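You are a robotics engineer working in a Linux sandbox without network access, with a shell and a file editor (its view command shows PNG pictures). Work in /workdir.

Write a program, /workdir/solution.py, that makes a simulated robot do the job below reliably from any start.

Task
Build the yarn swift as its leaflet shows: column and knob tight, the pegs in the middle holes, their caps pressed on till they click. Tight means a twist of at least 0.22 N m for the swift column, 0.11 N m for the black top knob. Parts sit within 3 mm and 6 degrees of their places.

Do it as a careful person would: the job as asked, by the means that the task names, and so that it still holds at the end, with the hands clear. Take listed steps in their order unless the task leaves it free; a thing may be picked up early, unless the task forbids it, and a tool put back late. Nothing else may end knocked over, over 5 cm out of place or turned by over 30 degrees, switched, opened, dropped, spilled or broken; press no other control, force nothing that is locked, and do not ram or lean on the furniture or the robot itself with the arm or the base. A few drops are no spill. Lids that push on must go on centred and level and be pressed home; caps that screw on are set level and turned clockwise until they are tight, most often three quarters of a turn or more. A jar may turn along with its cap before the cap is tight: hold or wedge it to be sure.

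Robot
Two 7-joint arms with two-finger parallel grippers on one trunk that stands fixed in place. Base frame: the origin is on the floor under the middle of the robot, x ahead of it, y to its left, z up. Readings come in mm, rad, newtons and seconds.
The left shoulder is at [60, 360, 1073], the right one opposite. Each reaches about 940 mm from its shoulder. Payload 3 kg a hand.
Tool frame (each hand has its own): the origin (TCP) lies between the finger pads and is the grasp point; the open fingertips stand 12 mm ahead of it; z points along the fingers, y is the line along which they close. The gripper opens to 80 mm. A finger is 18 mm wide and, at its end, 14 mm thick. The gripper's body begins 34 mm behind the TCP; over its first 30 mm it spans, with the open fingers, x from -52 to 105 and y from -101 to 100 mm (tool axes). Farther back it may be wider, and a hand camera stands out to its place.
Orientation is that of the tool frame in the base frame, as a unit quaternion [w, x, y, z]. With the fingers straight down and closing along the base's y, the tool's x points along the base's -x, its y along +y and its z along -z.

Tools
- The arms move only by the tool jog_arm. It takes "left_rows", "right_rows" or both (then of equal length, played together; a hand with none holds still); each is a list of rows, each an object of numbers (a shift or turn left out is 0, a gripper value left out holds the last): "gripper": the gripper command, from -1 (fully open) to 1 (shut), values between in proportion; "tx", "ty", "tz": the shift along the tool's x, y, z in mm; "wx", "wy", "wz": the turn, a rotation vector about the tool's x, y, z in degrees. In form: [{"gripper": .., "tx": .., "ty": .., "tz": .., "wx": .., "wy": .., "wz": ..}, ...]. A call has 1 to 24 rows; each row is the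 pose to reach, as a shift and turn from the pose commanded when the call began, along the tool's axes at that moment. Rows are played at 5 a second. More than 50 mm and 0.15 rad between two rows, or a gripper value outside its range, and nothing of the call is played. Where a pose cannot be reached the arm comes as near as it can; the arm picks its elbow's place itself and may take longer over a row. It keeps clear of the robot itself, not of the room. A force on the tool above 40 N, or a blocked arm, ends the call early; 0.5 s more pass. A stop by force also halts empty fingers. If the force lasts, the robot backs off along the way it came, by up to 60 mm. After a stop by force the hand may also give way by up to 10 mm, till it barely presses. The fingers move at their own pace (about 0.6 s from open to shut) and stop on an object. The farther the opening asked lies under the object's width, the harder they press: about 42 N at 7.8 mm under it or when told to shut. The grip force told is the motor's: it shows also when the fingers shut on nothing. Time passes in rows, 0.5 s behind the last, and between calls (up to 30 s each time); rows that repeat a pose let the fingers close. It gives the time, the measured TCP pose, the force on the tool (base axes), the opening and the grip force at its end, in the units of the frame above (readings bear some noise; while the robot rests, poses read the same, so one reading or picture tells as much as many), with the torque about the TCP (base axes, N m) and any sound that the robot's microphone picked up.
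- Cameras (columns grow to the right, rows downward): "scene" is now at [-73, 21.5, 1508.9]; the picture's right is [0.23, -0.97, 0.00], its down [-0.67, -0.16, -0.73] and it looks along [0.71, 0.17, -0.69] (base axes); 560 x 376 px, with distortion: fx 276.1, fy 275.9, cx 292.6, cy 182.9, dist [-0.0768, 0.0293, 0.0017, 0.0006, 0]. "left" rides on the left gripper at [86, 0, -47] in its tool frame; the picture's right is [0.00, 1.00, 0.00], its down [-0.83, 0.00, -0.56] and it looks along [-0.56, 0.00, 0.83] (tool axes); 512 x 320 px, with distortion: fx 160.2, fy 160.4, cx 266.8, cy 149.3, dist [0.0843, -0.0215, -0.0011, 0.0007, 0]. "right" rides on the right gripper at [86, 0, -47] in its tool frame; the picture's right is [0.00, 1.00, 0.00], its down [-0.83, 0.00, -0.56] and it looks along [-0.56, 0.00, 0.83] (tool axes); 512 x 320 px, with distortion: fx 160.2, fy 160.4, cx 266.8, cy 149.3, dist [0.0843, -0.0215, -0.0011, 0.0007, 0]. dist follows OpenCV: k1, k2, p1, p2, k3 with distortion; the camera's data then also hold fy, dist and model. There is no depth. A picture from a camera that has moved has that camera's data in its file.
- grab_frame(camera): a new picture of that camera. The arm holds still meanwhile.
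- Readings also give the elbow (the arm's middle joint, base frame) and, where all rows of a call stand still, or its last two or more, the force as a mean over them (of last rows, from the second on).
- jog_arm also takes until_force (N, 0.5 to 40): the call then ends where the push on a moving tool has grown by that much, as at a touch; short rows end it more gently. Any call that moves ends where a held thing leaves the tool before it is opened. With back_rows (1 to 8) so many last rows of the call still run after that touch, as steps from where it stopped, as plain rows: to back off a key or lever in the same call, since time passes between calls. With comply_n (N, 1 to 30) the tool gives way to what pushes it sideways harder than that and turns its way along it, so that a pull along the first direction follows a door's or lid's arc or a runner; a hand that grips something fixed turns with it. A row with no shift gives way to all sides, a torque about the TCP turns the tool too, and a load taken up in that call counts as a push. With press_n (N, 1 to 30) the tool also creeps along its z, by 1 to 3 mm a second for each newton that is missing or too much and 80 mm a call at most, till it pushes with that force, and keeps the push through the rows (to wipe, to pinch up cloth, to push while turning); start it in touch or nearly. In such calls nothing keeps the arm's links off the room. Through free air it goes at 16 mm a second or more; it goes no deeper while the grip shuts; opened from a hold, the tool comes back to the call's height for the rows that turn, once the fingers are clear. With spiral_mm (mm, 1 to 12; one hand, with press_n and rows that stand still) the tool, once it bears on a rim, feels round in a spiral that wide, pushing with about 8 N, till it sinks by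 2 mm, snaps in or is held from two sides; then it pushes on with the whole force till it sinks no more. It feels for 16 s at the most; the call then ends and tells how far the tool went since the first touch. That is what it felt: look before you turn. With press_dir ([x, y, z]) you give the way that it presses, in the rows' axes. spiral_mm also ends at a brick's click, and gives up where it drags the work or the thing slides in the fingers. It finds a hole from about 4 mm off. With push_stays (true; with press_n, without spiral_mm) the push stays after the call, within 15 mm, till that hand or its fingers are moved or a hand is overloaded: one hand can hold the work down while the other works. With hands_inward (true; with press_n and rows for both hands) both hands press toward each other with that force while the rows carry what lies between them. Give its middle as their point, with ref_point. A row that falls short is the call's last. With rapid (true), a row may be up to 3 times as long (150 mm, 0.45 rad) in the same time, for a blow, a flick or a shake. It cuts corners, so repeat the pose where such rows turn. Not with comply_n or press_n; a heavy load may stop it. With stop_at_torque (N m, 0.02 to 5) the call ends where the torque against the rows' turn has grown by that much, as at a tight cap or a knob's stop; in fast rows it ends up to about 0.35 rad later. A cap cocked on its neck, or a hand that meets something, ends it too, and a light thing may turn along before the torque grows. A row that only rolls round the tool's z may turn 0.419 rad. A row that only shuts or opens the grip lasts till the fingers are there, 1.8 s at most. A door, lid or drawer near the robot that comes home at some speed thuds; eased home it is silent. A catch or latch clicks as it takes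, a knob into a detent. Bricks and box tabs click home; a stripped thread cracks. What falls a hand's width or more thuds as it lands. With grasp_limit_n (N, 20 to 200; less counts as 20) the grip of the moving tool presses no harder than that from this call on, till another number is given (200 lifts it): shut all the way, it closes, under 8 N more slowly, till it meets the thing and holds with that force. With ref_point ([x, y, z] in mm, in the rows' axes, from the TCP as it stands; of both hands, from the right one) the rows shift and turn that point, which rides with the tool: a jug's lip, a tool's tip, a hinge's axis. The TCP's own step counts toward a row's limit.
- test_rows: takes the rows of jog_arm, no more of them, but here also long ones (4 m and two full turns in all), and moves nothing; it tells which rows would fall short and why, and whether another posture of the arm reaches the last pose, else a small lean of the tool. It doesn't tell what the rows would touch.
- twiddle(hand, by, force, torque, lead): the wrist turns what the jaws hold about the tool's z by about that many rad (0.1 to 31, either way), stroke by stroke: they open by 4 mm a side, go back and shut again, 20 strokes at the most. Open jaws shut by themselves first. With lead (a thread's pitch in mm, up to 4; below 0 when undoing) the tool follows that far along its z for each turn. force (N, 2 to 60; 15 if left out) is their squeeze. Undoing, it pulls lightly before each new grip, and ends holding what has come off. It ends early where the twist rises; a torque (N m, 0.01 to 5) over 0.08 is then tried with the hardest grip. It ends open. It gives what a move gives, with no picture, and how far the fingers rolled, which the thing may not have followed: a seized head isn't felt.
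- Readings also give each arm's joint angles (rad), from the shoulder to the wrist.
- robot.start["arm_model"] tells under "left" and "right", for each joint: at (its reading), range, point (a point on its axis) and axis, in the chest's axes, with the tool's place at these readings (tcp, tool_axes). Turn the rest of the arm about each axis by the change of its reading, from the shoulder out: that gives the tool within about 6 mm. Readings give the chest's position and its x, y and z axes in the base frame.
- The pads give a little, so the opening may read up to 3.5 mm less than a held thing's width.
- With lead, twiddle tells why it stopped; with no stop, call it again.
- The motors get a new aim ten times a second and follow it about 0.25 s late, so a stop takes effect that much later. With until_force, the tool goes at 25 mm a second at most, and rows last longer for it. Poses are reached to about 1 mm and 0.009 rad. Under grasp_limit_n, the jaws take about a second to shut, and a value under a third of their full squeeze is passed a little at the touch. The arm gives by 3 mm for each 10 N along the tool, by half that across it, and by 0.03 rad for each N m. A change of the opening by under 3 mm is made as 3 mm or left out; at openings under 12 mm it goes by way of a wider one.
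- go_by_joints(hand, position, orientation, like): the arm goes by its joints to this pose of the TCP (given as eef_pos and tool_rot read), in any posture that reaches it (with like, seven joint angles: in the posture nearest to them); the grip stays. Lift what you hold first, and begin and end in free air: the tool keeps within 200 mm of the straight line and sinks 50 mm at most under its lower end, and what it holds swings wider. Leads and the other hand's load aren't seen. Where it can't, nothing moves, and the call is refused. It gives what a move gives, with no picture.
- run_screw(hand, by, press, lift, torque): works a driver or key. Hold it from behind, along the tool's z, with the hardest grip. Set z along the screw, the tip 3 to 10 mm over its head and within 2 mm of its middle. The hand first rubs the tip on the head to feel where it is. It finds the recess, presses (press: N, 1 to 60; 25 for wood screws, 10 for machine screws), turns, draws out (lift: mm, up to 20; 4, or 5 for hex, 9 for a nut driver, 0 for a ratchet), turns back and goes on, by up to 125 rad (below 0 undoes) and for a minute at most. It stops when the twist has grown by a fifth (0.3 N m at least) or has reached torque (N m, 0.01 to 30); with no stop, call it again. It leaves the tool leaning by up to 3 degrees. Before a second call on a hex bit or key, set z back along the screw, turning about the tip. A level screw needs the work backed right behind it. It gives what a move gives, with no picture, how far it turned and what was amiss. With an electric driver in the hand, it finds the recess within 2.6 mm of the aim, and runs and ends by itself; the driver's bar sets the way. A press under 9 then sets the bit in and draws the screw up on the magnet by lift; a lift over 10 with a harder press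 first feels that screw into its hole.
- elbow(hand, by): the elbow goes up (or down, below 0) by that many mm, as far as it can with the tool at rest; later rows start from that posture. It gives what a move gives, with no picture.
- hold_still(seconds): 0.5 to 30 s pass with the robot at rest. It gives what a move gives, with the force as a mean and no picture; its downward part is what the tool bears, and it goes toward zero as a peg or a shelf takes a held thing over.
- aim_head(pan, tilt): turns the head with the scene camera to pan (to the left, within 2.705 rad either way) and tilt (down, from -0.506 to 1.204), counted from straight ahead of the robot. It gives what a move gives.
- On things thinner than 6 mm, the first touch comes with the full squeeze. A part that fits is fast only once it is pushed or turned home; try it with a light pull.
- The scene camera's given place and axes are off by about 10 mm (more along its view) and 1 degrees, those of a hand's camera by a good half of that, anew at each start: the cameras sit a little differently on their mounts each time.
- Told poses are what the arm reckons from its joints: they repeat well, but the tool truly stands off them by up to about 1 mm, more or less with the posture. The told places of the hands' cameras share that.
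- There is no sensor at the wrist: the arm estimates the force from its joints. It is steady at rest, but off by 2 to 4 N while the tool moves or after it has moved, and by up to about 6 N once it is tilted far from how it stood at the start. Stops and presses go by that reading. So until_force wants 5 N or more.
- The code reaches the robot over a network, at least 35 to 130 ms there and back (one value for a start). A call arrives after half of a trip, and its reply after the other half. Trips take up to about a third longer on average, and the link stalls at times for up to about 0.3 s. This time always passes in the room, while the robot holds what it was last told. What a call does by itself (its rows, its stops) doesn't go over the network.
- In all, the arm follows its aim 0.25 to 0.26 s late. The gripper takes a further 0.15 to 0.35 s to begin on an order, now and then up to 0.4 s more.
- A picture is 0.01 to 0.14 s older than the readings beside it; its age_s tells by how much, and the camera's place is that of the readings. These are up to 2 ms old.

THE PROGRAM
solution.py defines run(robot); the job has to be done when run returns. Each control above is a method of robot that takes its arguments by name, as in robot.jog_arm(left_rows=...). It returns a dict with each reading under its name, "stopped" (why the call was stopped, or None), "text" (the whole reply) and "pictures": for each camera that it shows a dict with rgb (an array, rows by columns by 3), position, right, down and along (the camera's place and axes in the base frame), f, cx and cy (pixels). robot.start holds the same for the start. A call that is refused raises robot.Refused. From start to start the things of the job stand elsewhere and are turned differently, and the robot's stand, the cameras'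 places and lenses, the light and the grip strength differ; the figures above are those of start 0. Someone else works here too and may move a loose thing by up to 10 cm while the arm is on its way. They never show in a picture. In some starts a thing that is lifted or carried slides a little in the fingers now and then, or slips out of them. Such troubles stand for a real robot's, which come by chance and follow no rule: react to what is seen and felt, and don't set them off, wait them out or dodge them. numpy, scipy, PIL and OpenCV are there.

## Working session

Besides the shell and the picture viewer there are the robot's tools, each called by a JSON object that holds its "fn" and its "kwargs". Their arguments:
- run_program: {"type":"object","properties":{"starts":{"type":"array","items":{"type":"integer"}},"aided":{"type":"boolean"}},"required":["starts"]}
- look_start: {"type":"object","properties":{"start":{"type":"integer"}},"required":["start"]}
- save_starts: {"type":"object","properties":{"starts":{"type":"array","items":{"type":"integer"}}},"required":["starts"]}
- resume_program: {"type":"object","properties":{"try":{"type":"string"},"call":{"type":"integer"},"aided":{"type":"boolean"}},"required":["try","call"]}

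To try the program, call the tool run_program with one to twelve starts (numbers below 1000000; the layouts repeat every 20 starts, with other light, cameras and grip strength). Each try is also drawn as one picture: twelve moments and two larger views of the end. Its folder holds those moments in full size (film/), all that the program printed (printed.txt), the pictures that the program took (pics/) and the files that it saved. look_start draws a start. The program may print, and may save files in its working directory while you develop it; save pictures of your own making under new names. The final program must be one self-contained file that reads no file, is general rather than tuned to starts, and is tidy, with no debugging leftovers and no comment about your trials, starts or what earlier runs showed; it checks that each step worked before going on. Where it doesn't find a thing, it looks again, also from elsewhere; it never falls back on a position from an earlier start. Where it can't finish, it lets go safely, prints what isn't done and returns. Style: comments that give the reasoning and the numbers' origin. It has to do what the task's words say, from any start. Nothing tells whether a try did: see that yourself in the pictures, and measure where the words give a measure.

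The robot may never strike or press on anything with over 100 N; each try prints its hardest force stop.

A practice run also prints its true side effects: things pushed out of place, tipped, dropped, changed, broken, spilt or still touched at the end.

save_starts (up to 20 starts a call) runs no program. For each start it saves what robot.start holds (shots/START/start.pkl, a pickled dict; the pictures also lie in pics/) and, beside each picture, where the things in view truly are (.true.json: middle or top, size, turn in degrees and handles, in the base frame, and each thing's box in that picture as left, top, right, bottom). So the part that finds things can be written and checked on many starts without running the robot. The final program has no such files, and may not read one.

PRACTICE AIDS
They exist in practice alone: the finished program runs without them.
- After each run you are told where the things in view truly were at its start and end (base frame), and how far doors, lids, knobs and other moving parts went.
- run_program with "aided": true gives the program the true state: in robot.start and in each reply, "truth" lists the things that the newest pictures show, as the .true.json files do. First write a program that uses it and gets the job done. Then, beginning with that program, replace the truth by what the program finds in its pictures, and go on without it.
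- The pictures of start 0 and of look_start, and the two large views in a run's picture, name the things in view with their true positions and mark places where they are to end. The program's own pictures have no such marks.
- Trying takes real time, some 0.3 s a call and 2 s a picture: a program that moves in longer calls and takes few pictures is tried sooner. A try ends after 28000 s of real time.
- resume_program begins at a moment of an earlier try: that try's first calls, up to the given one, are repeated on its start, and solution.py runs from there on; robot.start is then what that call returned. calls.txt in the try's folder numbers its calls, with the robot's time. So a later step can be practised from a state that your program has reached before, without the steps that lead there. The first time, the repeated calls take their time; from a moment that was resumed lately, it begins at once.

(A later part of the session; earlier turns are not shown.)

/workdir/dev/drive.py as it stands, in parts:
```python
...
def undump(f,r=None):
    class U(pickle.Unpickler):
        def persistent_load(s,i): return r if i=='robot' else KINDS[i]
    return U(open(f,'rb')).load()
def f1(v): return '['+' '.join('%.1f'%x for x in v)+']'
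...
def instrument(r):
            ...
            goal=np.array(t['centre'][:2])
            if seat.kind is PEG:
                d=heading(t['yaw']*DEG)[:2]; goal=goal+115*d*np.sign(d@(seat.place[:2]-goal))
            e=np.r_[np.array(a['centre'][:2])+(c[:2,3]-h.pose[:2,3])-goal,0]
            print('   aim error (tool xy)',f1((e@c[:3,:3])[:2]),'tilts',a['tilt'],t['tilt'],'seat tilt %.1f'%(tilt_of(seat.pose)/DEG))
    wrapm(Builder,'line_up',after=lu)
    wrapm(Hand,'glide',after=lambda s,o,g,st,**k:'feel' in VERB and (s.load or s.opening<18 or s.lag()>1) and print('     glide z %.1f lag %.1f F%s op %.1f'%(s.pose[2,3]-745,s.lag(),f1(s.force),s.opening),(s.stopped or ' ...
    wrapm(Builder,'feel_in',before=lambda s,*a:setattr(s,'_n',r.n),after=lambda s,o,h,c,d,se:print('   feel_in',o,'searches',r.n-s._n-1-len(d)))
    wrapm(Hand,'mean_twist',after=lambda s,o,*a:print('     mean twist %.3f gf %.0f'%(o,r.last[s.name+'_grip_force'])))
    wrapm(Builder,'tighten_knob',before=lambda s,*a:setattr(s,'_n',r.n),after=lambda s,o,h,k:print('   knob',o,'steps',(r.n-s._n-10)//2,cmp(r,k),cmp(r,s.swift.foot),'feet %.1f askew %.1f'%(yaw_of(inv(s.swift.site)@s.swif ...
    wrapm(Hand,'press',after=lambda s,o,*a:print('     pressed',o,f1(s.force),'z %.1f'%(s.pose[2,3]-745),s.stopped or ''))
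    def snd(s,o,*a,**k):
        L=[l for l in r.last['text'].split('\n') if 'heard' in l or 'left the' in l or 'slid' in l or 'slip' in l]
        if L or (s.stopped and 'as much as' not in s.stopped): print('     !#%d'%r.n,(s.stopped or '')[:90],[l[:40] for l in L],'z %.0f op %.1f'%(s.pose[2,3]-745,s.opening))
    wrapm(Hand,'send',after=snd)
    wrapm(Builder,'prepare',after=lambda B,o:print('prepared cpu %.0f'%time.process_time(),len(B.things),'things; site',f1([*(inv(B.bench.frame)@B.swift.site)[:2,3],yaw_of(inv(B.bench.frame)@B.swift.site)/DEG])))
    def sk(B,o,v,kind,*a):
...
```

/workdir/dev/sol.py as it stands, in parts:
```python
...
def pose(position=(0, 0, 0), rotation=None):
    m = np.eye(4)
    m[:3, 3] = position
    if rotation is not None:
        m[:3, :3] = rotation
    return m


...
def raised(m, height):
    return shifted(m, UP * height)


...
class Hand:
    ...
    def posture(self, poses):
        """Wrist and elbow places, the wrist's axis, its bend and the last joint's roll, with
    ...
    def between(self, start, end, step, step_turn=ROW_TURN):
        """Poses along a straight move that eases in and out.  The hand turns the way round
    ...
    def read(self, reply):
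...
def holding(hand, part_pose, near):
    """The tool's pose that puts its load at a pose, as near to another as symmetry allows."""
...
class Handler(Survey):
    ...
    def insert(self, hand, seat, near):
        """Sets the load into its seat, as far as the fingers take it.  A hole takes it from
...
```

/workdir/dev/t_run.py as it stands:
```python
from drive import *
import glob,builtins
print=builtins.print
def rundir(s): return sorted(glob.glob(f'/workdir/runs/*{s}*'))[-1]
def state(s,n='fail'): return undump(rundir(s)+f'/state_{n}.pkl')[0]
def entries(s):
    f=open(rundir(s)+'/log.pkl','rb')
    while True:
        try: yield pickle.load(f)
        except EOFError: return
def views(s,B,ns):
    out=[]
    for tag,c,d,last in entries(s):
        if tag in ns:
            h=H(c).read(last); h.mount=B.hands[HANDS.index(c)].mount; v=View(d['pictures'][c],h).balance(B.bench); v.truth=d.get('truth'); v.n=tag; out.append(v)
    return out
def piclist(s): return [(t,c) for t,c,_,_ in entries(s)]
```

```bash
cd /workdir; cat src/i_plan.py
```

```text
# ---------------------------------------------------------------------------- planning

# The leaflet's steps, with each part's seats in the studded foot's frame.  The heights follow
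# from the parts: feet 22, column 40, ring 6, arms 20; the knob stops on the spindle's shoulder.
SEATS = {STUDDED_FOOT: [flat(0, 0, 0, 0)], CROSS_FOOT: [flat(0, 0, math.pi / 2, 0)],
         COLUMN: [flat(0, 0, 0, 22)], RING: [flat(0, 0, 0, 62)], PALE_ARM: [flat(0, 0, 0, 68)],
         DARK_ARM: [flat(0, 0, math.pi / 2, 68)], WASHER: [flat(0, 0, 0, 88)],
         KNOB: [flat(0, 0, 0, 93)],
         PEG: [flat(*PEG_CIRCLE * heading(a)[:2], a, 76) for a in QUARTERS],
         CAP: [flat(*PEG_CIRCLE * heading(a)[:2], a, 148) for a in QUARTERS]}
ORDER = list(SEATS)
YAWS = np.arange(24) * 15 * DEG
TURNS = np.array([flat(0, 0, yaw, 0) for yaw in YAWS])
TILTS = (0, -8, -13, -18, -23, -30, -37, -43, 10, 18, 25, 31, 37, 43, 47, 51)    # degrees
DRAG_LEANS = ((0, 0), (-20, 0), (20, 0), (35, 0), (0, 12), (0, -12))    # tilt and roll in degrees
SPOTS = box_points(range(30, 360, 20), range(30, 650, 20), [0])
WIDE = 44.0    # an opening that clears the column's and the knob's rims by 5 a side
LIFT = 40.0    # takes the swift's feet over any part that lies on the bench
TIP_LEAN = 22 * DEG    # leaves the palm's low end 20 over the bench


@functools.cache
def grips(kind):
    """Upright tool poses that hold a part fit for mounting, in the part's frame."""
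    return TURNS[::12 if kind.is_bar else 1] @ tool_pose((0, 0, kind.grip_height), 0)


def leaning_grip(kind, tilt, stretch):
    """A grip on a round part by a hand that leans, to reach farther or to clear something.  The
    part stays 4.5 inside the pads' edges; with `stretch` it is as far out as that allows."""
    c, s = math.cos(tilt), abs(math.sin(tilt))
    height = max(kind.grip_height, 12 * c + 9 * s + 0.5)
    top = kind.band[1]
    # These count outward from the fingertip's lowest corner.
    middle, least = 9 * c - 12 * s, 4.5 * (1 - s)
    most = min(18 * c - 4.5, (top - 4 - (height - 12 * c - 9 * s)) * c / (s + 1e-6))
    out = max(least, most if stretch else min(middle, most))
    return tool_pose(((out - middle) * (1 if tilt > 0 else -1), 0, height), 0, tilt)


@functools.cache
def moving_grips(kind):
    """Ways to take a part just to move it: (how, tool poses in its frame, their costs)."""
    if not kind.is_bar:
        styles = [(leaning_grip(kind, tilt * DEG, stretch), abs(tilt) + 25 * stretch)
                  for tilt in TILTS for stretch in (False, True)]
        turns = np.array([flat(0, 0, yaw, 0) for yaw in np.arange(0, 360, 3) * DEG])
        return [("carry", *zip(*[(turns @ grip, cost) for grip, cost in styles]))]
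    # Where the hand has no room at a bar's middle, it takes it farther out or leaning, with the
    # fingertips 10 under its top.  The bar would swing in such a grip, so it is dragged.
    end, drags = kind.size[0] / 2 - 6, []
    places = [x for x in np.linspace(-end, end, 21) if abs(x) > 22]    # clear of the notch
    for x, (tilt, roll) in itertools.product(places, DRAG_LEANS):
        tips = tool_pose((x, 0, kind.size[2] - 10 + 9 * abs(math.sin(tilt * DEG))), 0, tilt * DEG)
        drags.append((tips @ pose(rotation=rot((roll * DEG, 0, 0))) @ pose((0, 0, -12)),
                      40 + abs(x) / 3 + abs(tilt) + 5 * abs(roll)))
    return [("carry", [TURNS[::12] @ tool_pose((0, 0, 13), 0)], [0]),
            ("drag", *zip(*[(TURNS[::12] @ grip, cost) for grip, cost in drags]))]


def rightings(kind, lean, inner):
    """The ways to turn a tumbled part that is held with the tool tilted by `inner` to its axis:
    a name for the way, its cost and the lean that is left.  Close to the bench the hand tilts
    from -15 to 47 degrees, but to -47 with its camera beyond the edge.  Up to 37 degrees a part
    rights itself, unless it is a peg; one that is upside down is first laid on its side."""
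    most = 80 if kind.size[2] > 50 else 47
    for goal, least in itertools.product((0, 90) if lean > 110 * DEG else (0,), (-15, -47)):
        last = np.clip(inner / DEG - math.copysign(goal, inner), least, most)
        left = last - inner / DEG
        if abs(left) - goal <= (8 if goal else 0 if kind is PEG else 37):
            yield ("carry", goal, last < -15), 3 * abs(left) - 2 * goal, left * DEG


@functools.cache
def tumbled_grips(kind, lean):
    """Ways to take a round part that lies on its side or upside down.  It is righted by a hand
    that is tilted one way to take it and the other way to let it go.  Where there is no room for
    that, it is first shifted as it lies."""
    low, high, rest = kind.band[0] + 4, kind.band[1] - 4, resting(kind, lean)
    ways = collections.defaultdict(list)
    for z, tilt, turn in itertools.product({high, low, min(max(kind.grip_height, low), high)},
                                           np.multiply(TILTS, DEG),
                                           range(24) if lean == math.pi else (0, 12)):
        corner = np.array([-9 * np.sign(tilt), 0, 12])    # the fingertip's lowest one
        sunk = -apply(tool_pose((0, 0, 0), 0, tilt), corner)[2]
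        share = max(1 - (apply(rest, z * UP)[2] - 1.5) / sunk, 0)
        inner = wrap(tilt + (lean if turn == 12 else -lean))
        grip = tool_pose(z * UP, YAWS[turn], inner) @ pose(-share * corner)
        cost = abs(tilt) / DEG + abs(z - kind.grip_height)
        ways["shift", "across"].append((grip[None], cost, rest))
        for name, extra, left in rightings(kind, lean, inner):
            release = resting(kind, left) @ flat(0, 0, -YAWS[turn], 0)
            tips = apply(release @ grip, finger_points(kind.grip_width))[:, 2].min()
            ways[name].append((grip[None], cost + extra, raised(release, max(1.5 - tips, 0))))
    for yaw, tilt in itertools.product(YAWS[6::12], TILTS if kind.size[2] < 50 else ()):
        grip = inv(rest) @ tool_pose(Thing(kind, rest).middle + 4 * UP, yaw, tilt * DEG)
        ways["shift", "by its ends"].append((grip[None], 30 + abs(tilt), rest))
    return [(name[0], *zip(*found)) for name, found in ways.items()]


@functools.cache
def tipping_grips(kind, side):
    """Ways to right a bar that lies on one of its sides.  The palm is too wide for the hand to
    roll that far, so the bar is only set on its edge and then pushed over."""
    (_, width, height), rest = kind.size, resting(kind, side * math.pi / 2)
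    tipped = pose((0, -side * width / 2, 0), rot((-side * TIP_LEAN, 0, 0)))
    release = tipped @ pose((0, -side * height / 2, 0)) @ rest
    # Beside the notch, with the fingertips 14 under its top: less, and it slips away under them.
    places = [end * x for x in range(30, 81, 10) for end in (1, -1)]
    styles = [inv(rest) @ TURNS[::12] @ tool_pose((x, 0, width - 2), 0) for x in places]
    return [("tip", styles, np.abs(places), [release] * len(places))]


def ways_to_move(thing):
    """As moving_grips, however a thing lies, and with its poses over the place where it goes."""
    kind, lean = thing.kind, tilt_of(thing.pose)
    if not kind.is_bar and lean > 45 * DEG:
        return tumbled_grips(kind, lean)
    if lean > 45 * DEG:
        return tipping_grips(kind, np.sign(thing.pose[2, 1])) * (lean < 135 * DEG)
    ways = moving_grips(kind)
    if kind.is_bar and thing.fallen:
        # Up to 80 off its middle, the pads still hold a bar against its own weight.
        places = list(itertools.product(range(-80, 81, 10), (13, 19, 24), (0, -15, 15, 30)))
        ways = [("carry", [TURNS[::12] @ tool_pose((x, 0, z), 0, t * DEG) for x, z, t in places],
                 np.abs(places).sum(1))]
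    return [(*way, [np.eye(4)] * len(way[1])) for way in ways]


def on_bench(bench, poses, points):
    spread = (inv(bench.frame) @ poses)[:, :2] @ np.insert(points, 3, 1, axis=1).T
    return (spread.min((1, 2)) > 0) & (spread[:, 1].max(1) < TABLE_WIDTH)


def opening_for(kind, bench):
    return kind.grip_width + 8 + 3 * bench.margin


@dataclass
class Move:
    hand: Hand
    thing: Thing
    target: Thing        # the same part where it is to go
    opening: float
    start: np.ndarray    # the tool's pose at either end
    end: np.ndarray
    how: str             # "mount", "carry", "shift", "tip", "drag" or, for the swift, "lift"
    release: np.ndarray = field(default_factory=lambda: np.eye(4))    # the part over its target

    def way(self):
        """Poses of the part and of the tool wherever the move has them down at the bench."""
        start, end = self.thing.pose, self.target.pose
        if self.how != "drag":
            return np.array([level_frame(self.target, 0)]), np.array([self.start, self.end])
        turn = wrap(yaw_of(end) - yaw_of(start))
        way = np.array([shifted(swung(start, start[:3, 3], f * turn), f * (end - start)[:3, 3])
                        for f in np.linspace(0, 1, 18)])
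        return way, way @ inv(start) @ self.start


class Plan:
    """Decides what to do next.  The bench is crowded and partly beyond an upright hand's reach,
    so it looks ahead to each part's turn; a part that couldn't be mounted from where it lies
    is first moved to where it can."""

    def __init__(self, bench, hands, fixed, loose, seats):
        self.bench, self.hands = bench, hands
        self.fixed, self.loose, self.seats = fixed, loose, seats
        self.known = {}    # mounting moves, by what stands on the bench

    def after(self, move):
        plan = copy.copy(self)
        plan.loose = [thing for thing in self.loose if thing is not move.thing]
        if move.how == "mount":
            plan.fixed = self.fixed + [move.target]
            plan.seats = [seat for seat in self.seats if seat is not move.target]
        else:
            plan.loose.append(move.target)
        return plan

    def things_at(self, kind):
        """What else stands there at a kind's turn; of pegs and caps, any may be the last."""
        step, many = ORDER.index(kind), len(SEATS[kind]) > 1
        return (self.fixed + [seat for seat in self.seats if ORDER.index(seat.kind) < step + many]
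                + [thing for thing in self.loose if ORDER.index(thing.kind) > step - many])

    def placings(self, seat, room):
        """For each hand that can work at a seat, the tool's pose there."""
        kind = seat.kind
        if kind.is_bar:
            wings = ground(kind, 6, 1)
            if room.riding(seat.pose[None], wings[np.abs(wings[:, 0]) > 34], 1)[0] < 0:
                return {}
        poses = raised(seat.pose, 14 if kind in (CROSS_FOOT, DARK_ARM) else 3) @ grips(kind)
        # The camera judges sideways offsets best, and along the arms the fingers can feel.
        askew = 4 * np.abs(TURNS[:, 1, 0]) if kind in (PEG, CAP) else 0.0
        ends = {hand: room.best(hand, poses, opening_for(kind, self.bench), askew)
                for hand in self.hands}
        return {hand: end for hand, end in ends.items() if end is not None}

    def in_the_way(self, kind, poses, margin):
        """Where a part would lie on the ground of feet that are laid before its turn."""
        feet = [seat for seat in self.seats if seat.kind in ORDER[:min(2, ORDER.index(kind))]]
        return Room(self.bench, feet).riding(poses, ground(kind, margin, 1), 1) < 0

    def mounts(self, kind, things):
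        """Moves that mount as many parts of a kind as possible, each on a seat of its own."""
        room, opening = Room(self.bench, self.things_at(kind)), opening_for(kind, self.bench)
        seats = [(seat, self.placings(seat, room)) for seat in self.seats if seat.kind is kind]
        covered = self.in_the_way(kind, np.array([thing.pose for thing in things]), 5)
        options = []
        for thing, is_covered in zip(things, covered):
            poses = level_frame(thing, kind.grip_height) @ grips(kind)
            starts = {hand: room.best(hand, poses, opening)
                      for hand in self.hands if not (is_covered or thing.fallen)}
            options.append([[Move(hand, thing, seat, opening, starts[hand], end, "mount")
                             for hand, end in ends.items() if starts.get(hand) is not None]
                            for seat, ends in seats])
        return max(([row[k][0] for row, k in zip(options, order) if row[k]]
                    for order in itertools.permutations(range(len(seats)), len(things))), key=len)

    def ready(self):
        """The mounting moves that will be possible as things lie now."""
        moves = []
        for kind in ORDER:
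            things = [thing for thing in self.loose if thing.kind is kind]
            key = frozenset([*self.things_at(kind), *things, len(things)])
            if things and key not in self.known:
                self.known[key] = self.mounts(kind, things)
            moves += self.known[key] if things else []
        return moves

    def waiting(self):
        ready = {move.thing for move in self.ready()}
        return sorted((thing for thing in self.loose if thing not in ready),
                      key=lambda thing: ORDER.index(thing.kind))

    def holds(self, thing, others):
        """The best ways for each hand to move a thing from among others, as (cost, move without
        its end), and the room that they fit in.  The margin is given up if need be."""
        ways = ways_to_move(thing)
        for bench in (self.bench, self.bench.tight):
            room, found = Room(bench, [other for other in others if other is not thing]), []
            opening = opening_for(thing.kind, bench)
            for hand, (how, styles, costs, releases) in itertools.product(self.hands, ways):
                poses = (thing.pose @ np.array(styles)).reshape(-1, 4, 4)
                good = room.usable(hand, poses, opening, 2 * bench.margin).reshape(len(styles), -1)
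                cost = np.array(costs)[:, None] + 5 * cramped(good, 5 * (not thing.kind.is_bar))
                cost = np.where(good, cost, np.inf).ravel()
                for k in np.argsort(cost)[:4 if how == "drag" or thing.fallen else 1]:
                    if cost[k] < np.inf:
                        found.append((cost[k], Move(hand, thing, None, opening, poses[k].copy(),
                                                    None, how, releases[k // good.shape[1]])))
            if found:
                break
        return found, room

    def spot_costs(self, thing, poses, room):
        """How bad each place is for a thing: far, cramped, in the way or useless at its turn."""
        kind = thing.kind
        cost = np.linalg.norm(poses[:, :3, 3] - thing.place, axis=1) / 4
        for margin, penalty in ((5, np.inf), (14, 60), (24, 30)):
            points, live = ground(kind, margin, 1), np.isfinite(cost)
            cost[live] += np.where((room.riding(poses[live], points, 1) < 0)
                                   | ~on_bench(self.bench, poses[live], points), penalty, 0)
        live = np.isfinite(cost)
        later = Room(self.bench, [other for other in self.things_at(kind) if other is not thing])
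        taken = [move.target for move in self.ready() if move.thing is not thing]
        seats = [seat for seat in self.seats if seat.kind is kind and seat not in taken]
        tools = (poses[live, None] @ grips(kind)).reshape(-1, 4, 4)
        ways = sum((later.clear(hand, tools, opening_for(kind, self.bench) + 4, 15.0)
                    for hand in {hand for seat in seats for hand in self.placings(seat, later)}),
                   np.zeros(len(tools))).reshape(-1, len(grips(kind))).mean(1)
        cost[live] += (np.where(ways > 0, 150 * np.maximum(0.3 - ways, 0), 500)
                       + 700 * self.in_the_way(kind, poses[live], 12))
        return cost

    def lying_costs(self, thing, poses, room):
        """The same for a tumbled part that is only shifted: it may roll a little, and has to be
        righted from there."""
        kind, lean = thing.kind, tilt_of(thing.pose)
        points, cost = ground(kind, kind.size[2] / 2 + 8, 1, 3), np.full(len(poses), np.inf)
        free = (room.riding(poses, points, 1) > 0) & on_bench(self.bench, poses, 1.5 * points)
        takes = np.vstack([grip for how, styles, *_ in tumbled_grips(kind, lean)
                           for grip in styles if how == "carry"])
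        takes = resting(kind, lean) @ takes[::math.ceil(len(takes) / 8)]
        tools = (poses[free, None] @ takes).reshape(-1, 4, 4)
        ways = sum(room.usable(hand, tools, opening_for(kind, self.bench) + 8, 20.0)
                   for hand in self.hands).reshape(-1, len(takes)).mean(1)
        cost[free] = np.where(ways > 0, 600 - 100 * ways, np.inf)
        return cost + np.linalg.norm(poses[:, :3, 3] - thing.place, axis=1) / 4

    def relays(self, thing, spacing):
        """Moves of a thing to free places that lie that far apart, the most promising first."""
        kind = thing.kind
        holds, room = self.holds(thing, self.fixed + self.loose)
        if not holds:
            return
        places = apply(self.bench.frame, SPOTS).repeat(len(YAWS), 0)
        turns = np.tile(wrap(YAWS), len(SPOTS))

        def on_the_way(chosen, share):
            poses = np.tile(np.eye(4), (len(places[chosen]), 1, 1))
            yaws = yaw_of(thing.pose) + share * turns[chosen]
            poses[:, :3, :3] = Rotation.from_rotvec(np.outer(yaws, UP)).as_matrix()
            poses[:, :3, 3] = thing.place + share * (places[chosen] - thing.place)
            return poses

        poses = on_the_way(slice(None), 1.0)
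        alike = poses.reshape(len(SPOTS), -1, 4, 4)[:, :12 if kind.is_bar else 1]
        upright = self.spot_costs(thing, alike.reshape(-1, 4, 4), room).reshape(len(SPOTS), -1)
        upright = np.tile(upright, len(YAWS) // upright.shape[1]).ravel()
        lying = functools.cache(lambda: self.lying_costs(thing, poses, room))
        costs, held = [], [move.release @ inv(thing.pose) @ move.start for _, move in holds]
        for (extra, move), grip in zip(holds, held):
            hand, dragged = move.hand, move.how == "drag"
            cost = lying() if move.how == "shift" else upright
            good = np.isfinite(cost) & (np.abs(turns) < (1.6 if dragged else 4))
            good[good] = room.usable(hand, poses[good] @ grip, move.opening, 10.0)
            for share in np.arange(0.06, 1, 0.06) if dragged else ():
                # At first the bar may still be touching something.
                way, points = on_the_way(good, share), ground(kind, -5 * (share < 0.2), 1)
                good[good] = (room.clear(hand, way @ grip, move.opening, 0.0)
                              & (room.riding(way, points, 0) > 0))
            costs.append(np.where(good, cost + extra + (10 + 30 * dragged) * np.abs(turns), np.inf))
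        costs = np.array(costs)
        while np.isfinite(costs.min()):
            k, place = np.unravel_index(costs.argmin(), costs.shape)
            move = replace(holds[k][1], end=poses[place] @ held[k])
            move.target = Thing(kind, poses[place].copy())
            if move.how == "shift":
                move.target.pose, move.release = poses[place] @ move.release, np.eye(4)
            yield move
            costs[:, np.linalg.norm(places - places[place], axis=1) < spacing] = np.inf

    def allows(self, move, thing):
        """Whether a move can be made with that thing standing by."""
        room, (way, tools) = Room(self.bench.tight, [thing]), move.way()
        return (room.clear(move.hand, tools, move.opening + 4, 0.0).all()
                and room.riding(way, ground(move.thing.kind, 4, 1), 0).min() > 0)

    def gain(self, *moves):
        """How many fewer parts wait after these moves."""
        return len(self.waiting()) - len(functools.reduce(Plan.after, moves, self).waiting())

    def remedy(self, thing):
        """Moves of a thing, one or else two, after which fewer parts wait."""
        for move in itertools.islice(self.relays(thing, 50), 3):
            if self.gain(move) > 0:
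                return [move]
        for move in itertools.islice(self.relays(thing, 80), 3):
            for second in itertools.islice(self.after(move).relays(move.target, 50), 1):
                if self.gain(move, second) > 0:
                    return [move, second]
        return []

    def without(self, things):
        plan = copy.copy(self)
        plan.loose = [thing for thing in self.loose if thing not in things]
        return plan

    def ways_for(self, thing):
        """The moves that make a thing ready: none if it is, None if there are none."""
        return [] if thing not in self.waiting() else self.remedy(thing) or None

    def make_room(self, thing):
        """A move of one of the parts that keep a thing waiting.  They are found by taking all
        others off in thought and putting back each one that still leaves a way."""
        blockers = sorted((t for t in self.loose if t is not thing and not t.racked),
                          key=lambda other: -apart(other.pose, thing.pose))
        moves = self.without(blockers).ways_for(thing)
        if moves is None:
            return None
        for other in list(blockers):
            plan = self.without([t for t in blockers if t is not other])
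            still = all(self.allows(move, other) for move in moves) and plan.serves(moves, thing)
            again = moves if still else plan.ways_for(thing)
            if again is not None:
                moves = again
                blockers.remove(other)
        for other in reversed(blockers):
            plan = self.without([t for t in blockers if t is not other])
            for move in itertools.islice(self.relays(other, 45), 25):
                if (all(self.allows(later, move.target) for later in moves)
                        and plan.gain(move, *moves) > 0 and self.gain(move) >= 0):
                    return move
        return None

    def serves(self, moves, thing):
        """Whether a thing is ready after these moves of it."""
        plan = functools.reduce(Plan.after, moves, self)
        return (moves[-1].target if moves else thing) not in plan.waiting()

    def next_move(self):
        waiting = self.waiting()
        mount = next((move for move in self.ready() if move.thing.kind is self.seats[0].kind), None)
        hops = []
        for thing in waiting:
            moves = [] if thing.racked else self.remedy(thing)
            if len(moves) == 1 or moves and thing.fallen:
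                return moves[0]
            hops.append(moves)
        # The others may go on waiting, as the bench empties, unless this step builds over them.
        for thing, moves in zip(waiting, hops):
            if mount is None or not self.holds(thing, self.fixed + [mount.target])[0]:
                move = moves[0] if moves else self.make_room(thing)
                if move:
                    return move
        rescues = (move for thing in waiting if thing.fallen for move in self.relays(thing, 50))
        return mount or next(rescues, None)

    def places_for(self, built):
        """Shifts by which the swift could be carried off, each with the plan after it."""
        bars = np.vstack([apply(bar.pose, ground(bar.kind, 8, 1))
                          for bar in built + self.seats if bar.kind.is_bar])
        feet, rack = bars[bars[:, 2] < TABLE_Z + 20], [t for t in self.fixed if t not in built]
        room = Room(self.bench, rack + self.loose)
        for shift in (apply(self.bench.frame, SPOTS) - feet.mean(0)) * (1, 1, 0):
            way = np.array([pose(shift)] + [pose(f * shift + LIFT * UP) for f in spaced(1, 0.1)])
            if on_bench(self.bench, way[:1], feet)[0] and room.riding(way, bars, 1).min() > 0:
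                fixed, seats = ([Thing(t.kind, way[0] @ t.pose, t.present) for t in things]
                                for things in (built, self.seats))
                yield shift, Plan(self.bench, self.hands, rack + fixed, self.loose, seats)

    def burden(self, centre):
        """How many parts wait, weighed by whether a hand can take them and has room to spare."""
        return sum(1 + 3 * (not self.holds(thing, self.fixed + self.loose)[0])
                   + max(1 - math.dist(thing.place, centre) / 260, 0) for thing in self.waiting())

    def lift(self):
        """A move of the whole swift, by its knob or its spindle, to a near place where the work
        can go on.  That frees a part that has dropped close to it."""
        built = [thing for thing in self.fixed if thing.kind is not RACK]
        handles = [thing for kind in (KNOB, COLUMN) for thing in built if thing.kind is kind]
        if not handles:
            return None
        # The fingertips stay just over the highest part that the spindle carries.
        handle, flats = handles[0], (CROSS_FOOT, RING, PALE_ARM, WASHER)
        height = max(handle.kind.grip_height,
                     max(t.top for t in built if t.kind in flats) + 13 - handle.place[2])
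        tools = handle.pose @ TURNS @ tool_pose((0, 0, height), 0)
        here = Room(self.bench, self.fixed + self.loose)
        rated = [(plan.burden(built[0].place + shift) + np.linalg.norm(shift) / 1000, shift, plan)
                 for shift, plan in self.places_for(built)]
        for _, shift, plan in sorted(rated, key=lambda item: item[0])[:8]:
            there = Room(self.bench, plan.fixed + plan.loose)
            for hand in self.hands if plan.next_move() else ():
                fits = tools[there.usable(hand, shifted(tools, shift), WIDE, 20.0)]
                start = here.best(hand, fits, WIDE) if len(fits) else None
                if start is not None:
                    return Move(hand, handle, None, WIDE, start, shifted(start, shift), "lift")
        return None

    def rehearse(self, most):
        """The moves to the end, if it takes no more than that many besides mounting."""
        plan, moves = self, []
        while plan.loose:
            move = plan.next_move()
            if move is None or sum(m.how != "mount" for m in moves + [move]) > most:
                return None
            moves.append(move)
            plan = plan.after(move)
        return moves


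def seats_at(site):
    return [Thing(kind, site @ seat, False) for kind in ORDER for seat in SEATS[kind]]


def choose_site(bench, hands, fixed, loose):
    """Where to build: the place from which the job can be rehearsed in the fewest moves."""
    foot = next(thing for thing in loose if thing.kind is STUDDED_FOOT)
    grid = itertools.product(range(105, 250, 15), range(200, 540, 20), YAWS[:12])
    sites = np.array([foot.pose] + [bench.frame @ flat(x, y, yaw, 0) for x, y, yaw in grid])
    pegs = [thing for thing in loose if thing.kind is PEG]
    room = Room(bench, fixed + pegs)
    feet = [apply(SEATS[kind][0], ground(kind, 8, 1)) for kind in (STUDDED_FOOT, CROSS_FOOT)]
    arms = np.vstack([apply(SEATS[kind][0], ground(kind, 10)) for kind in (PALE_ARM, DARK_ARM)])
    sites = sites[on_bench(bench, sites, np.vstack(feet))
                  & (room.riding(sites, np.vstack([*feet, arms]), 1) > 0)]

    def reach(hand, places):
        return hand.posture(np.array([tool_pose(m[:3, 3], 0) for m in places])).slack

    # Each peg needs a hand that reaches both it and a hole.
    can = sum((reach(hand, [raised(peg.pose, 57) for peg in pegs]) > 4)[:, None, None]
              & np.array([reach(hand, sites @ raised(seat, 57)) > 8 for seat in SEATS[PEG]])
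              for hand in hands)
    matched = np.any([can[range(4), order].all(0) for order in itertools.permutations(range(4))], 0)
    sites = sites[matched & (reach(hands[0], sites) > 30)]
    # A first, rough count of the parts that would be built over.
    cost = np.linalg.norm(sites[:, :3, 3] - foot.place, axis=1) / 1000
    for thing in loose:
        step = ORDER.index(thing.kind)
        if thing.kind not in (STUDDED_FOOT, PEG):
            over = np.vstack([*feet[:step], *[arms * (1, 1, 0) + UP] * (step > 5)])
            cost += (Room(bench, [thing]).riding(sites, over, 1) < 0) * (1 + thing.kind.is_bar)
    plans = []
    for site in sites[np.argsort(cost)]:
        if len(plans) < 30 and all(apart(site, other) > 35 or abs(yaw_of(inv(other) @ site)) > 0.4
                                   for other, _ in plans):
            plans.append((site, Plan(bench, hands, fixed, loose, seats_at(site))))
    if not plans:
        raise Trouble("there is no place to build within reach of the pegs")
    plans.sort(key=lambda item: len(item[1].waiting()))
    best, most = None, 12
    for count, (site, plan) in enumerate(plans):
        if best is not None and (len(plan.waiting()) > most or count > 5):
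            break
        moves = plan.rehearse(most)
        if moves:
            best, most = site, len(moves) - len(loose) - 1
    return plans[0][0] if best is None else best
```

View /workdir/runs/053_start209/film/03_175s.png

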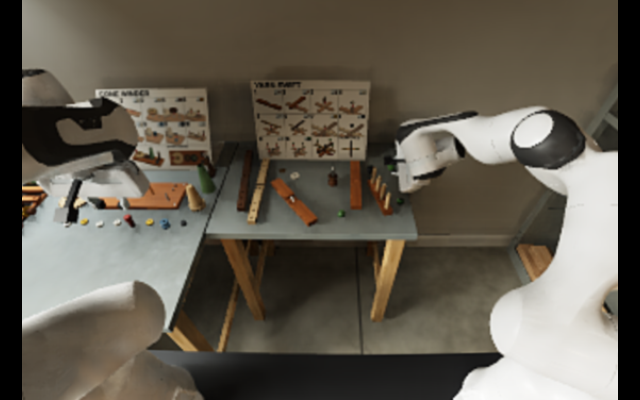

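```bash
cd /workdir/dev; cat > /tmp/a.py <<'E'
import sys; sys.path.insert(0,'/workdir/dev')
from t_run import *
B2=undump(rundir('053_start209')+'/trouble_86.pkl')[0]
m=B2.move; h=m.hand
for dz in (0,5,10,15,20,24,30,50,80,120,170):
    p=h.posture(raised(m.end,dz)); print(dz,'%.0f bend %.2f roll %.2f'%(p.slack,p.bend,p.roll), f1(p.wrist_axis*10))
e=holding(h,m.target.pose@m.release,m.end)
print(len(h.between(raised(e,24),e,4)))
for tag,c,d,last in entries('053_start209'):
    if tag==85:
        h.read(last); p=h.posture(h.pose); print(p.bend,p.roll); print(len(h.between(h.pose,e,4)))
E
OMP_NUM_THREADS=1 python /tmp/a.py
```

```text
0 104 bend -0.49 roll -1.65 [-8.6 1.8 -4.8]
5 106 bend -0.49 roll -1.64 [-8.6 1.7 -4.8]
10 107 bend -0.49 roll -1.63 [-8.6 1.6 -4.8]
15 108 bend -0.49 roll -1.62 [-8.6 1.6 -4.9]
20 110 bend 0.49 roll 1.94 [7.1 2.0 6.7]
24 111 bend 0.49 roll 1.95 [7.1 2.0 6.7]
30 112 bend 0.49 roll 1.96 [7.1 2.1 6.8]
50 118 bend 0.49 roll 2.00 [6.9 2.4 6.9]
80 125 bend 0.49 roll 2.05 [6.6 2.9 7.0]
120 133 bend 0.49 roll 2.13 [6.1 3.5 7.1]
170 143 bend 0.51 roll 2.21 [5.6 4.1 7.2]
46
0.4904586322358438 1.946383983341371
46
```

```bash
cd /workdir; for d in runs/053_start* runs/040_start*; do echo -n "${d##*_} "; grep -E "mean twist|pressed (True|False) .* z 6[0-9]|knob (True|False)" $d/out.txt | sed 's/mean twist//; s/black.*feet/feet/; s/pressed True//' | tr -s ' ' | tr '\n' '|' | cut -c1-200; echo; done
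```

```text
start204  [-9.0 3.8 28.8] z 68.1 | 0.387 gf 28| 0.009 gf 0| knob True steps 11 feet -4.1 askew -3.7|

start205  [-8.7 -5.5 28.5] z 67.3 | 0.388 gf 25| 0.055 gf 0| knob True steps 11 feet -5.3 askew -3.4|

start206  [-5.6 1.3 27.9] z 67.9 | [-10.7 4.7 26.3] z 67.7 | 0.309 gf 34| -0.097 gf 0| knob True steps 5 feet -7.7 askew -7.4|

start207  [-6.0 1.4 27.7] z 67.1 | 0.370 gf 32| -0.006 gf 0| knob True steps 11 feet -6.4 askew -5.0|

start208  [-7.3 4.3 29.8] z 67.8 | 0.268 gf 22| -0.120 gf 0| knob True steps 11 feet -9.0 askew -6.2|

start209  [-11.1 4.7 26.2] z 67.9 | 0.254 gf 23| -0.112 gf 0| knob True steps 9 feet -8.3 askew -7.7|

start210  [-9.0 -7.0 28.1] z 67.6 | 0.402 gf 33| 0.047 gf 0| knob True steps 11 feet -4.3 askew -3.9|

start211  [-9.6 4.1 28.0] z 67.9 | 0.368 gf 24| 0.026 gf 0| knob True steps 11 feet -7.7 askew -6.7|

start212  [-6.7 -7.3 30.1] z 67.4 | 0.378 gf 25| 0.161 gf 0| knob True steps 11 feet -6.2 askew -4.8|

start213  [-8.5 -5.3 29.4] z 67.6 | 0.441 gf 27| 0.037 gf 0| knob True steps 11 feet -3.1 askew -2.1|

start214  [-11.4 4.6 30.8] z 67.6 | 0.491 gf 33| 0.095 gf 0| knob True steps 11 feet -6.5 askew -5.0|

start215  [-7.3 -4.6 29.3] z 67.9 | 0.422 gf 33| 0.067 gf 0| knob True steps 11 feet -4.6 askew -3.2|

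start192  [-7.5 -4.7 29.0] z 66.7 | 0.341 gf 32| -0.028 gf 0| knob True steps 11 feet -4.7 askew -3.6|

start193  [-7.8 -5.1 30.5] z 68.1 | 0.455 gf 34| 0.105 gf 0| knob True steps 10 feet -4.7 askew -3.4|

start194  [-8.6 3.7 29.2] z 67.6 | 0.449 gf 33| 0.169 gf 0| knob True steps 11 feet -6.4 askew -5.9|

start195  [-9.5 3.8 27.3] z 67.7 | 0.296 gf 34| -0.093 gf 0|

start196  [-10.2 -5.4 26.3] z 67.2 | 0.441 gf 30| 0.005 gf 0| knob True steps 0 feet -0.6 askew -0.2|

start197  [-8.8 2.8 28.0] z 68.8 | 0.313 gf 38| -0.055 gf 0|

start198  [-10.7 -4.9 28.7] z 67.8 | 0.444 gf 33| 0.084 gf 0| knob True steps 11 feet -4.0 askew -2.5|

start199  [-6.2 3.5 29.2] z 67.4 | 0.481 gf 32| 0.060 gf 0| knob True steps 12 feet -11.8 askew -12.3|

start200 
start201  [-8.2 2.1 29.1] z 67.9 | 0.384 gf 28| -0.005 gf 0| knob True steps 11 feet -3.6 askew -2.7|

start202 
start203  [-9.1 1.1 28.1] z 67.5 | 0.534 gf 32| 0.165 gf 0| knob True steps 11 feet -4.3 askew -3.8|
```

```bash
cd /workdir; grep -n -B32 -A3 "knob True" runs/040_start196/out.txt | grep -v "glide" | cut -c1-230 | tail -32
```

```text
166-   swift brass d[-0.2 1.1 -0.3] 0.54*0.78/27 
167-#416 t=626 r mount black knob t0 309,48>153,323
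168-   refit black d[-0.7 -0.1 0.0] 0.71*0.74/44
169-   refit black d[-0.4 0.2 0.0] 0.70*0.82/94
170-   load black d[-0.2 0.2 0.1] in hand [-0.0 0.3 22.2] 0.66*0.85/67
171-   load black d[0.5 -0.3 0.3] in hand [0.0 0.4 22.2] 0.69*0.86/69
172-   swift studd d[-0.9 -0.4 -0.4] y3.4 0.42*0.45/20 dark  d[0.4 -0.3 0.1] y-0.2 0.82*0.89/165 brass d[-0.4 -0.1 -0.6] 0.64*0.72/24 
173-   load black d[0.1 -0.7 0.5] in hand [0.0 0.4 22.2] 0.71*0.75/69
174-   swift studd d[-0.5 -0.7 -0.2] y3.4 0.45*0.44/22 dark  d[0.5 -0.4 0.1] y-0.2 0.83*0.90/352 brass d[-0.2 -0.2 -0.4] 0.68*0.86/54 
175-   aim error (tool xy) [-0.0 -0.3] tilts 0 0 seat tilt 0.0
177-   feel_in True searches 0
180-#438 t=664 finish black knob
181-   swift studd d[-0.9 -1.4 -0.1] y3.2 0.00*0.00/0 brass d[-0.7 -1.2 -0.0] 0.42*0.20/8 black d[-0.5 -1.1 0.1] 0.64*0.84/92 
183-   swift studd d[-1.1 -0.3 -0.2] y3.4 0.00*0.00/0 brass d[-0.9 -1.1 -0.2] 0.28*0.19/8 black d[-0.7 -0.1 -0.8] 0.61*0.78/92 
185-   swift studd d[-1.3 -0.5 -0.2] y3.4 0.00*0.00/0 brass d[-1.2 -1.2 -0.2] 0.40*0.17/8 black d[-0.8 -0.4 -0.6] 0.62*0.79/92 
187-   swift studd d[-0.7 -0.8 -0.2] y3.4 0.00*0.00/0 brass d[-0.4 -1.7 -0.2] 0.42*0.19/8 black d[-0.4 -0.6 -0.3] 0.60*0.79/92 
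189-   swift studd d[-0.8 -0.8 -0.1] y3.4 0.00*0.00/0 brass d[-0.4 -1.7 -0.1] 0.39*0.08/5 black d[-0.4 -0.5 0.0] 0.63*0.80/92 
191-   swift studd d[-0.8 -0.5 -0.1] y3.5 0.00*0.00/0 brass d[-0.5 -1.4 -0.1] 0.32*0.05/5 black d[-0.4 -0.3 -0.7] 0.63*0.79/92 
193-   swift studd d[-0.7 -0.7 -0.2] y3.4 0.00*0.00/0 brass d[-0.4 -1.6 -0.2] 0.43*0.01/5 black d[-0.5 -0.4 -0.5] 0.65*0.77/82 
195-   swift studd d[-0.9 -0.9 -0.0] y3.5 0.00*0.00/0 brass d[-0.5 -2.0 0.0] 0.44*0.01/7 black d[-0.6 -0.8 0.0] 0.64*0.82/77 
196-   swift studd d[-0.8 -0.8 -0.0] y0.5 0.71*0.23/16 brass d[-0.6 -1.7 0.0] 0.41*0.19/11 black d[-0.6 -0.7 -0.0] 0.70*0.00/41 
197-   swift studd d[-0.6 -0.4 -0.1] y0.3 0.70*0.51/13 brass d[-0.4 -1.4 -0.1] 0.22*0.00/2 black d[-0.4 -0.3 -0.2] 0.61*0.67/70 
198:   knob True steps 0 black d[-0.4 -0.3 -0.2] studd d[-0.6 -0.4 -0.1] y0.3 feet -0.6 askew -0.2
199-   swift black d[0.1 0.1 -0.4] 0.63*0.47/62 
200-#514 t=776 r mount peg t0 206,112>72,403
201-   refit peg d[-0.3 -0.6 -0.1] 0.74*0.91/98
```

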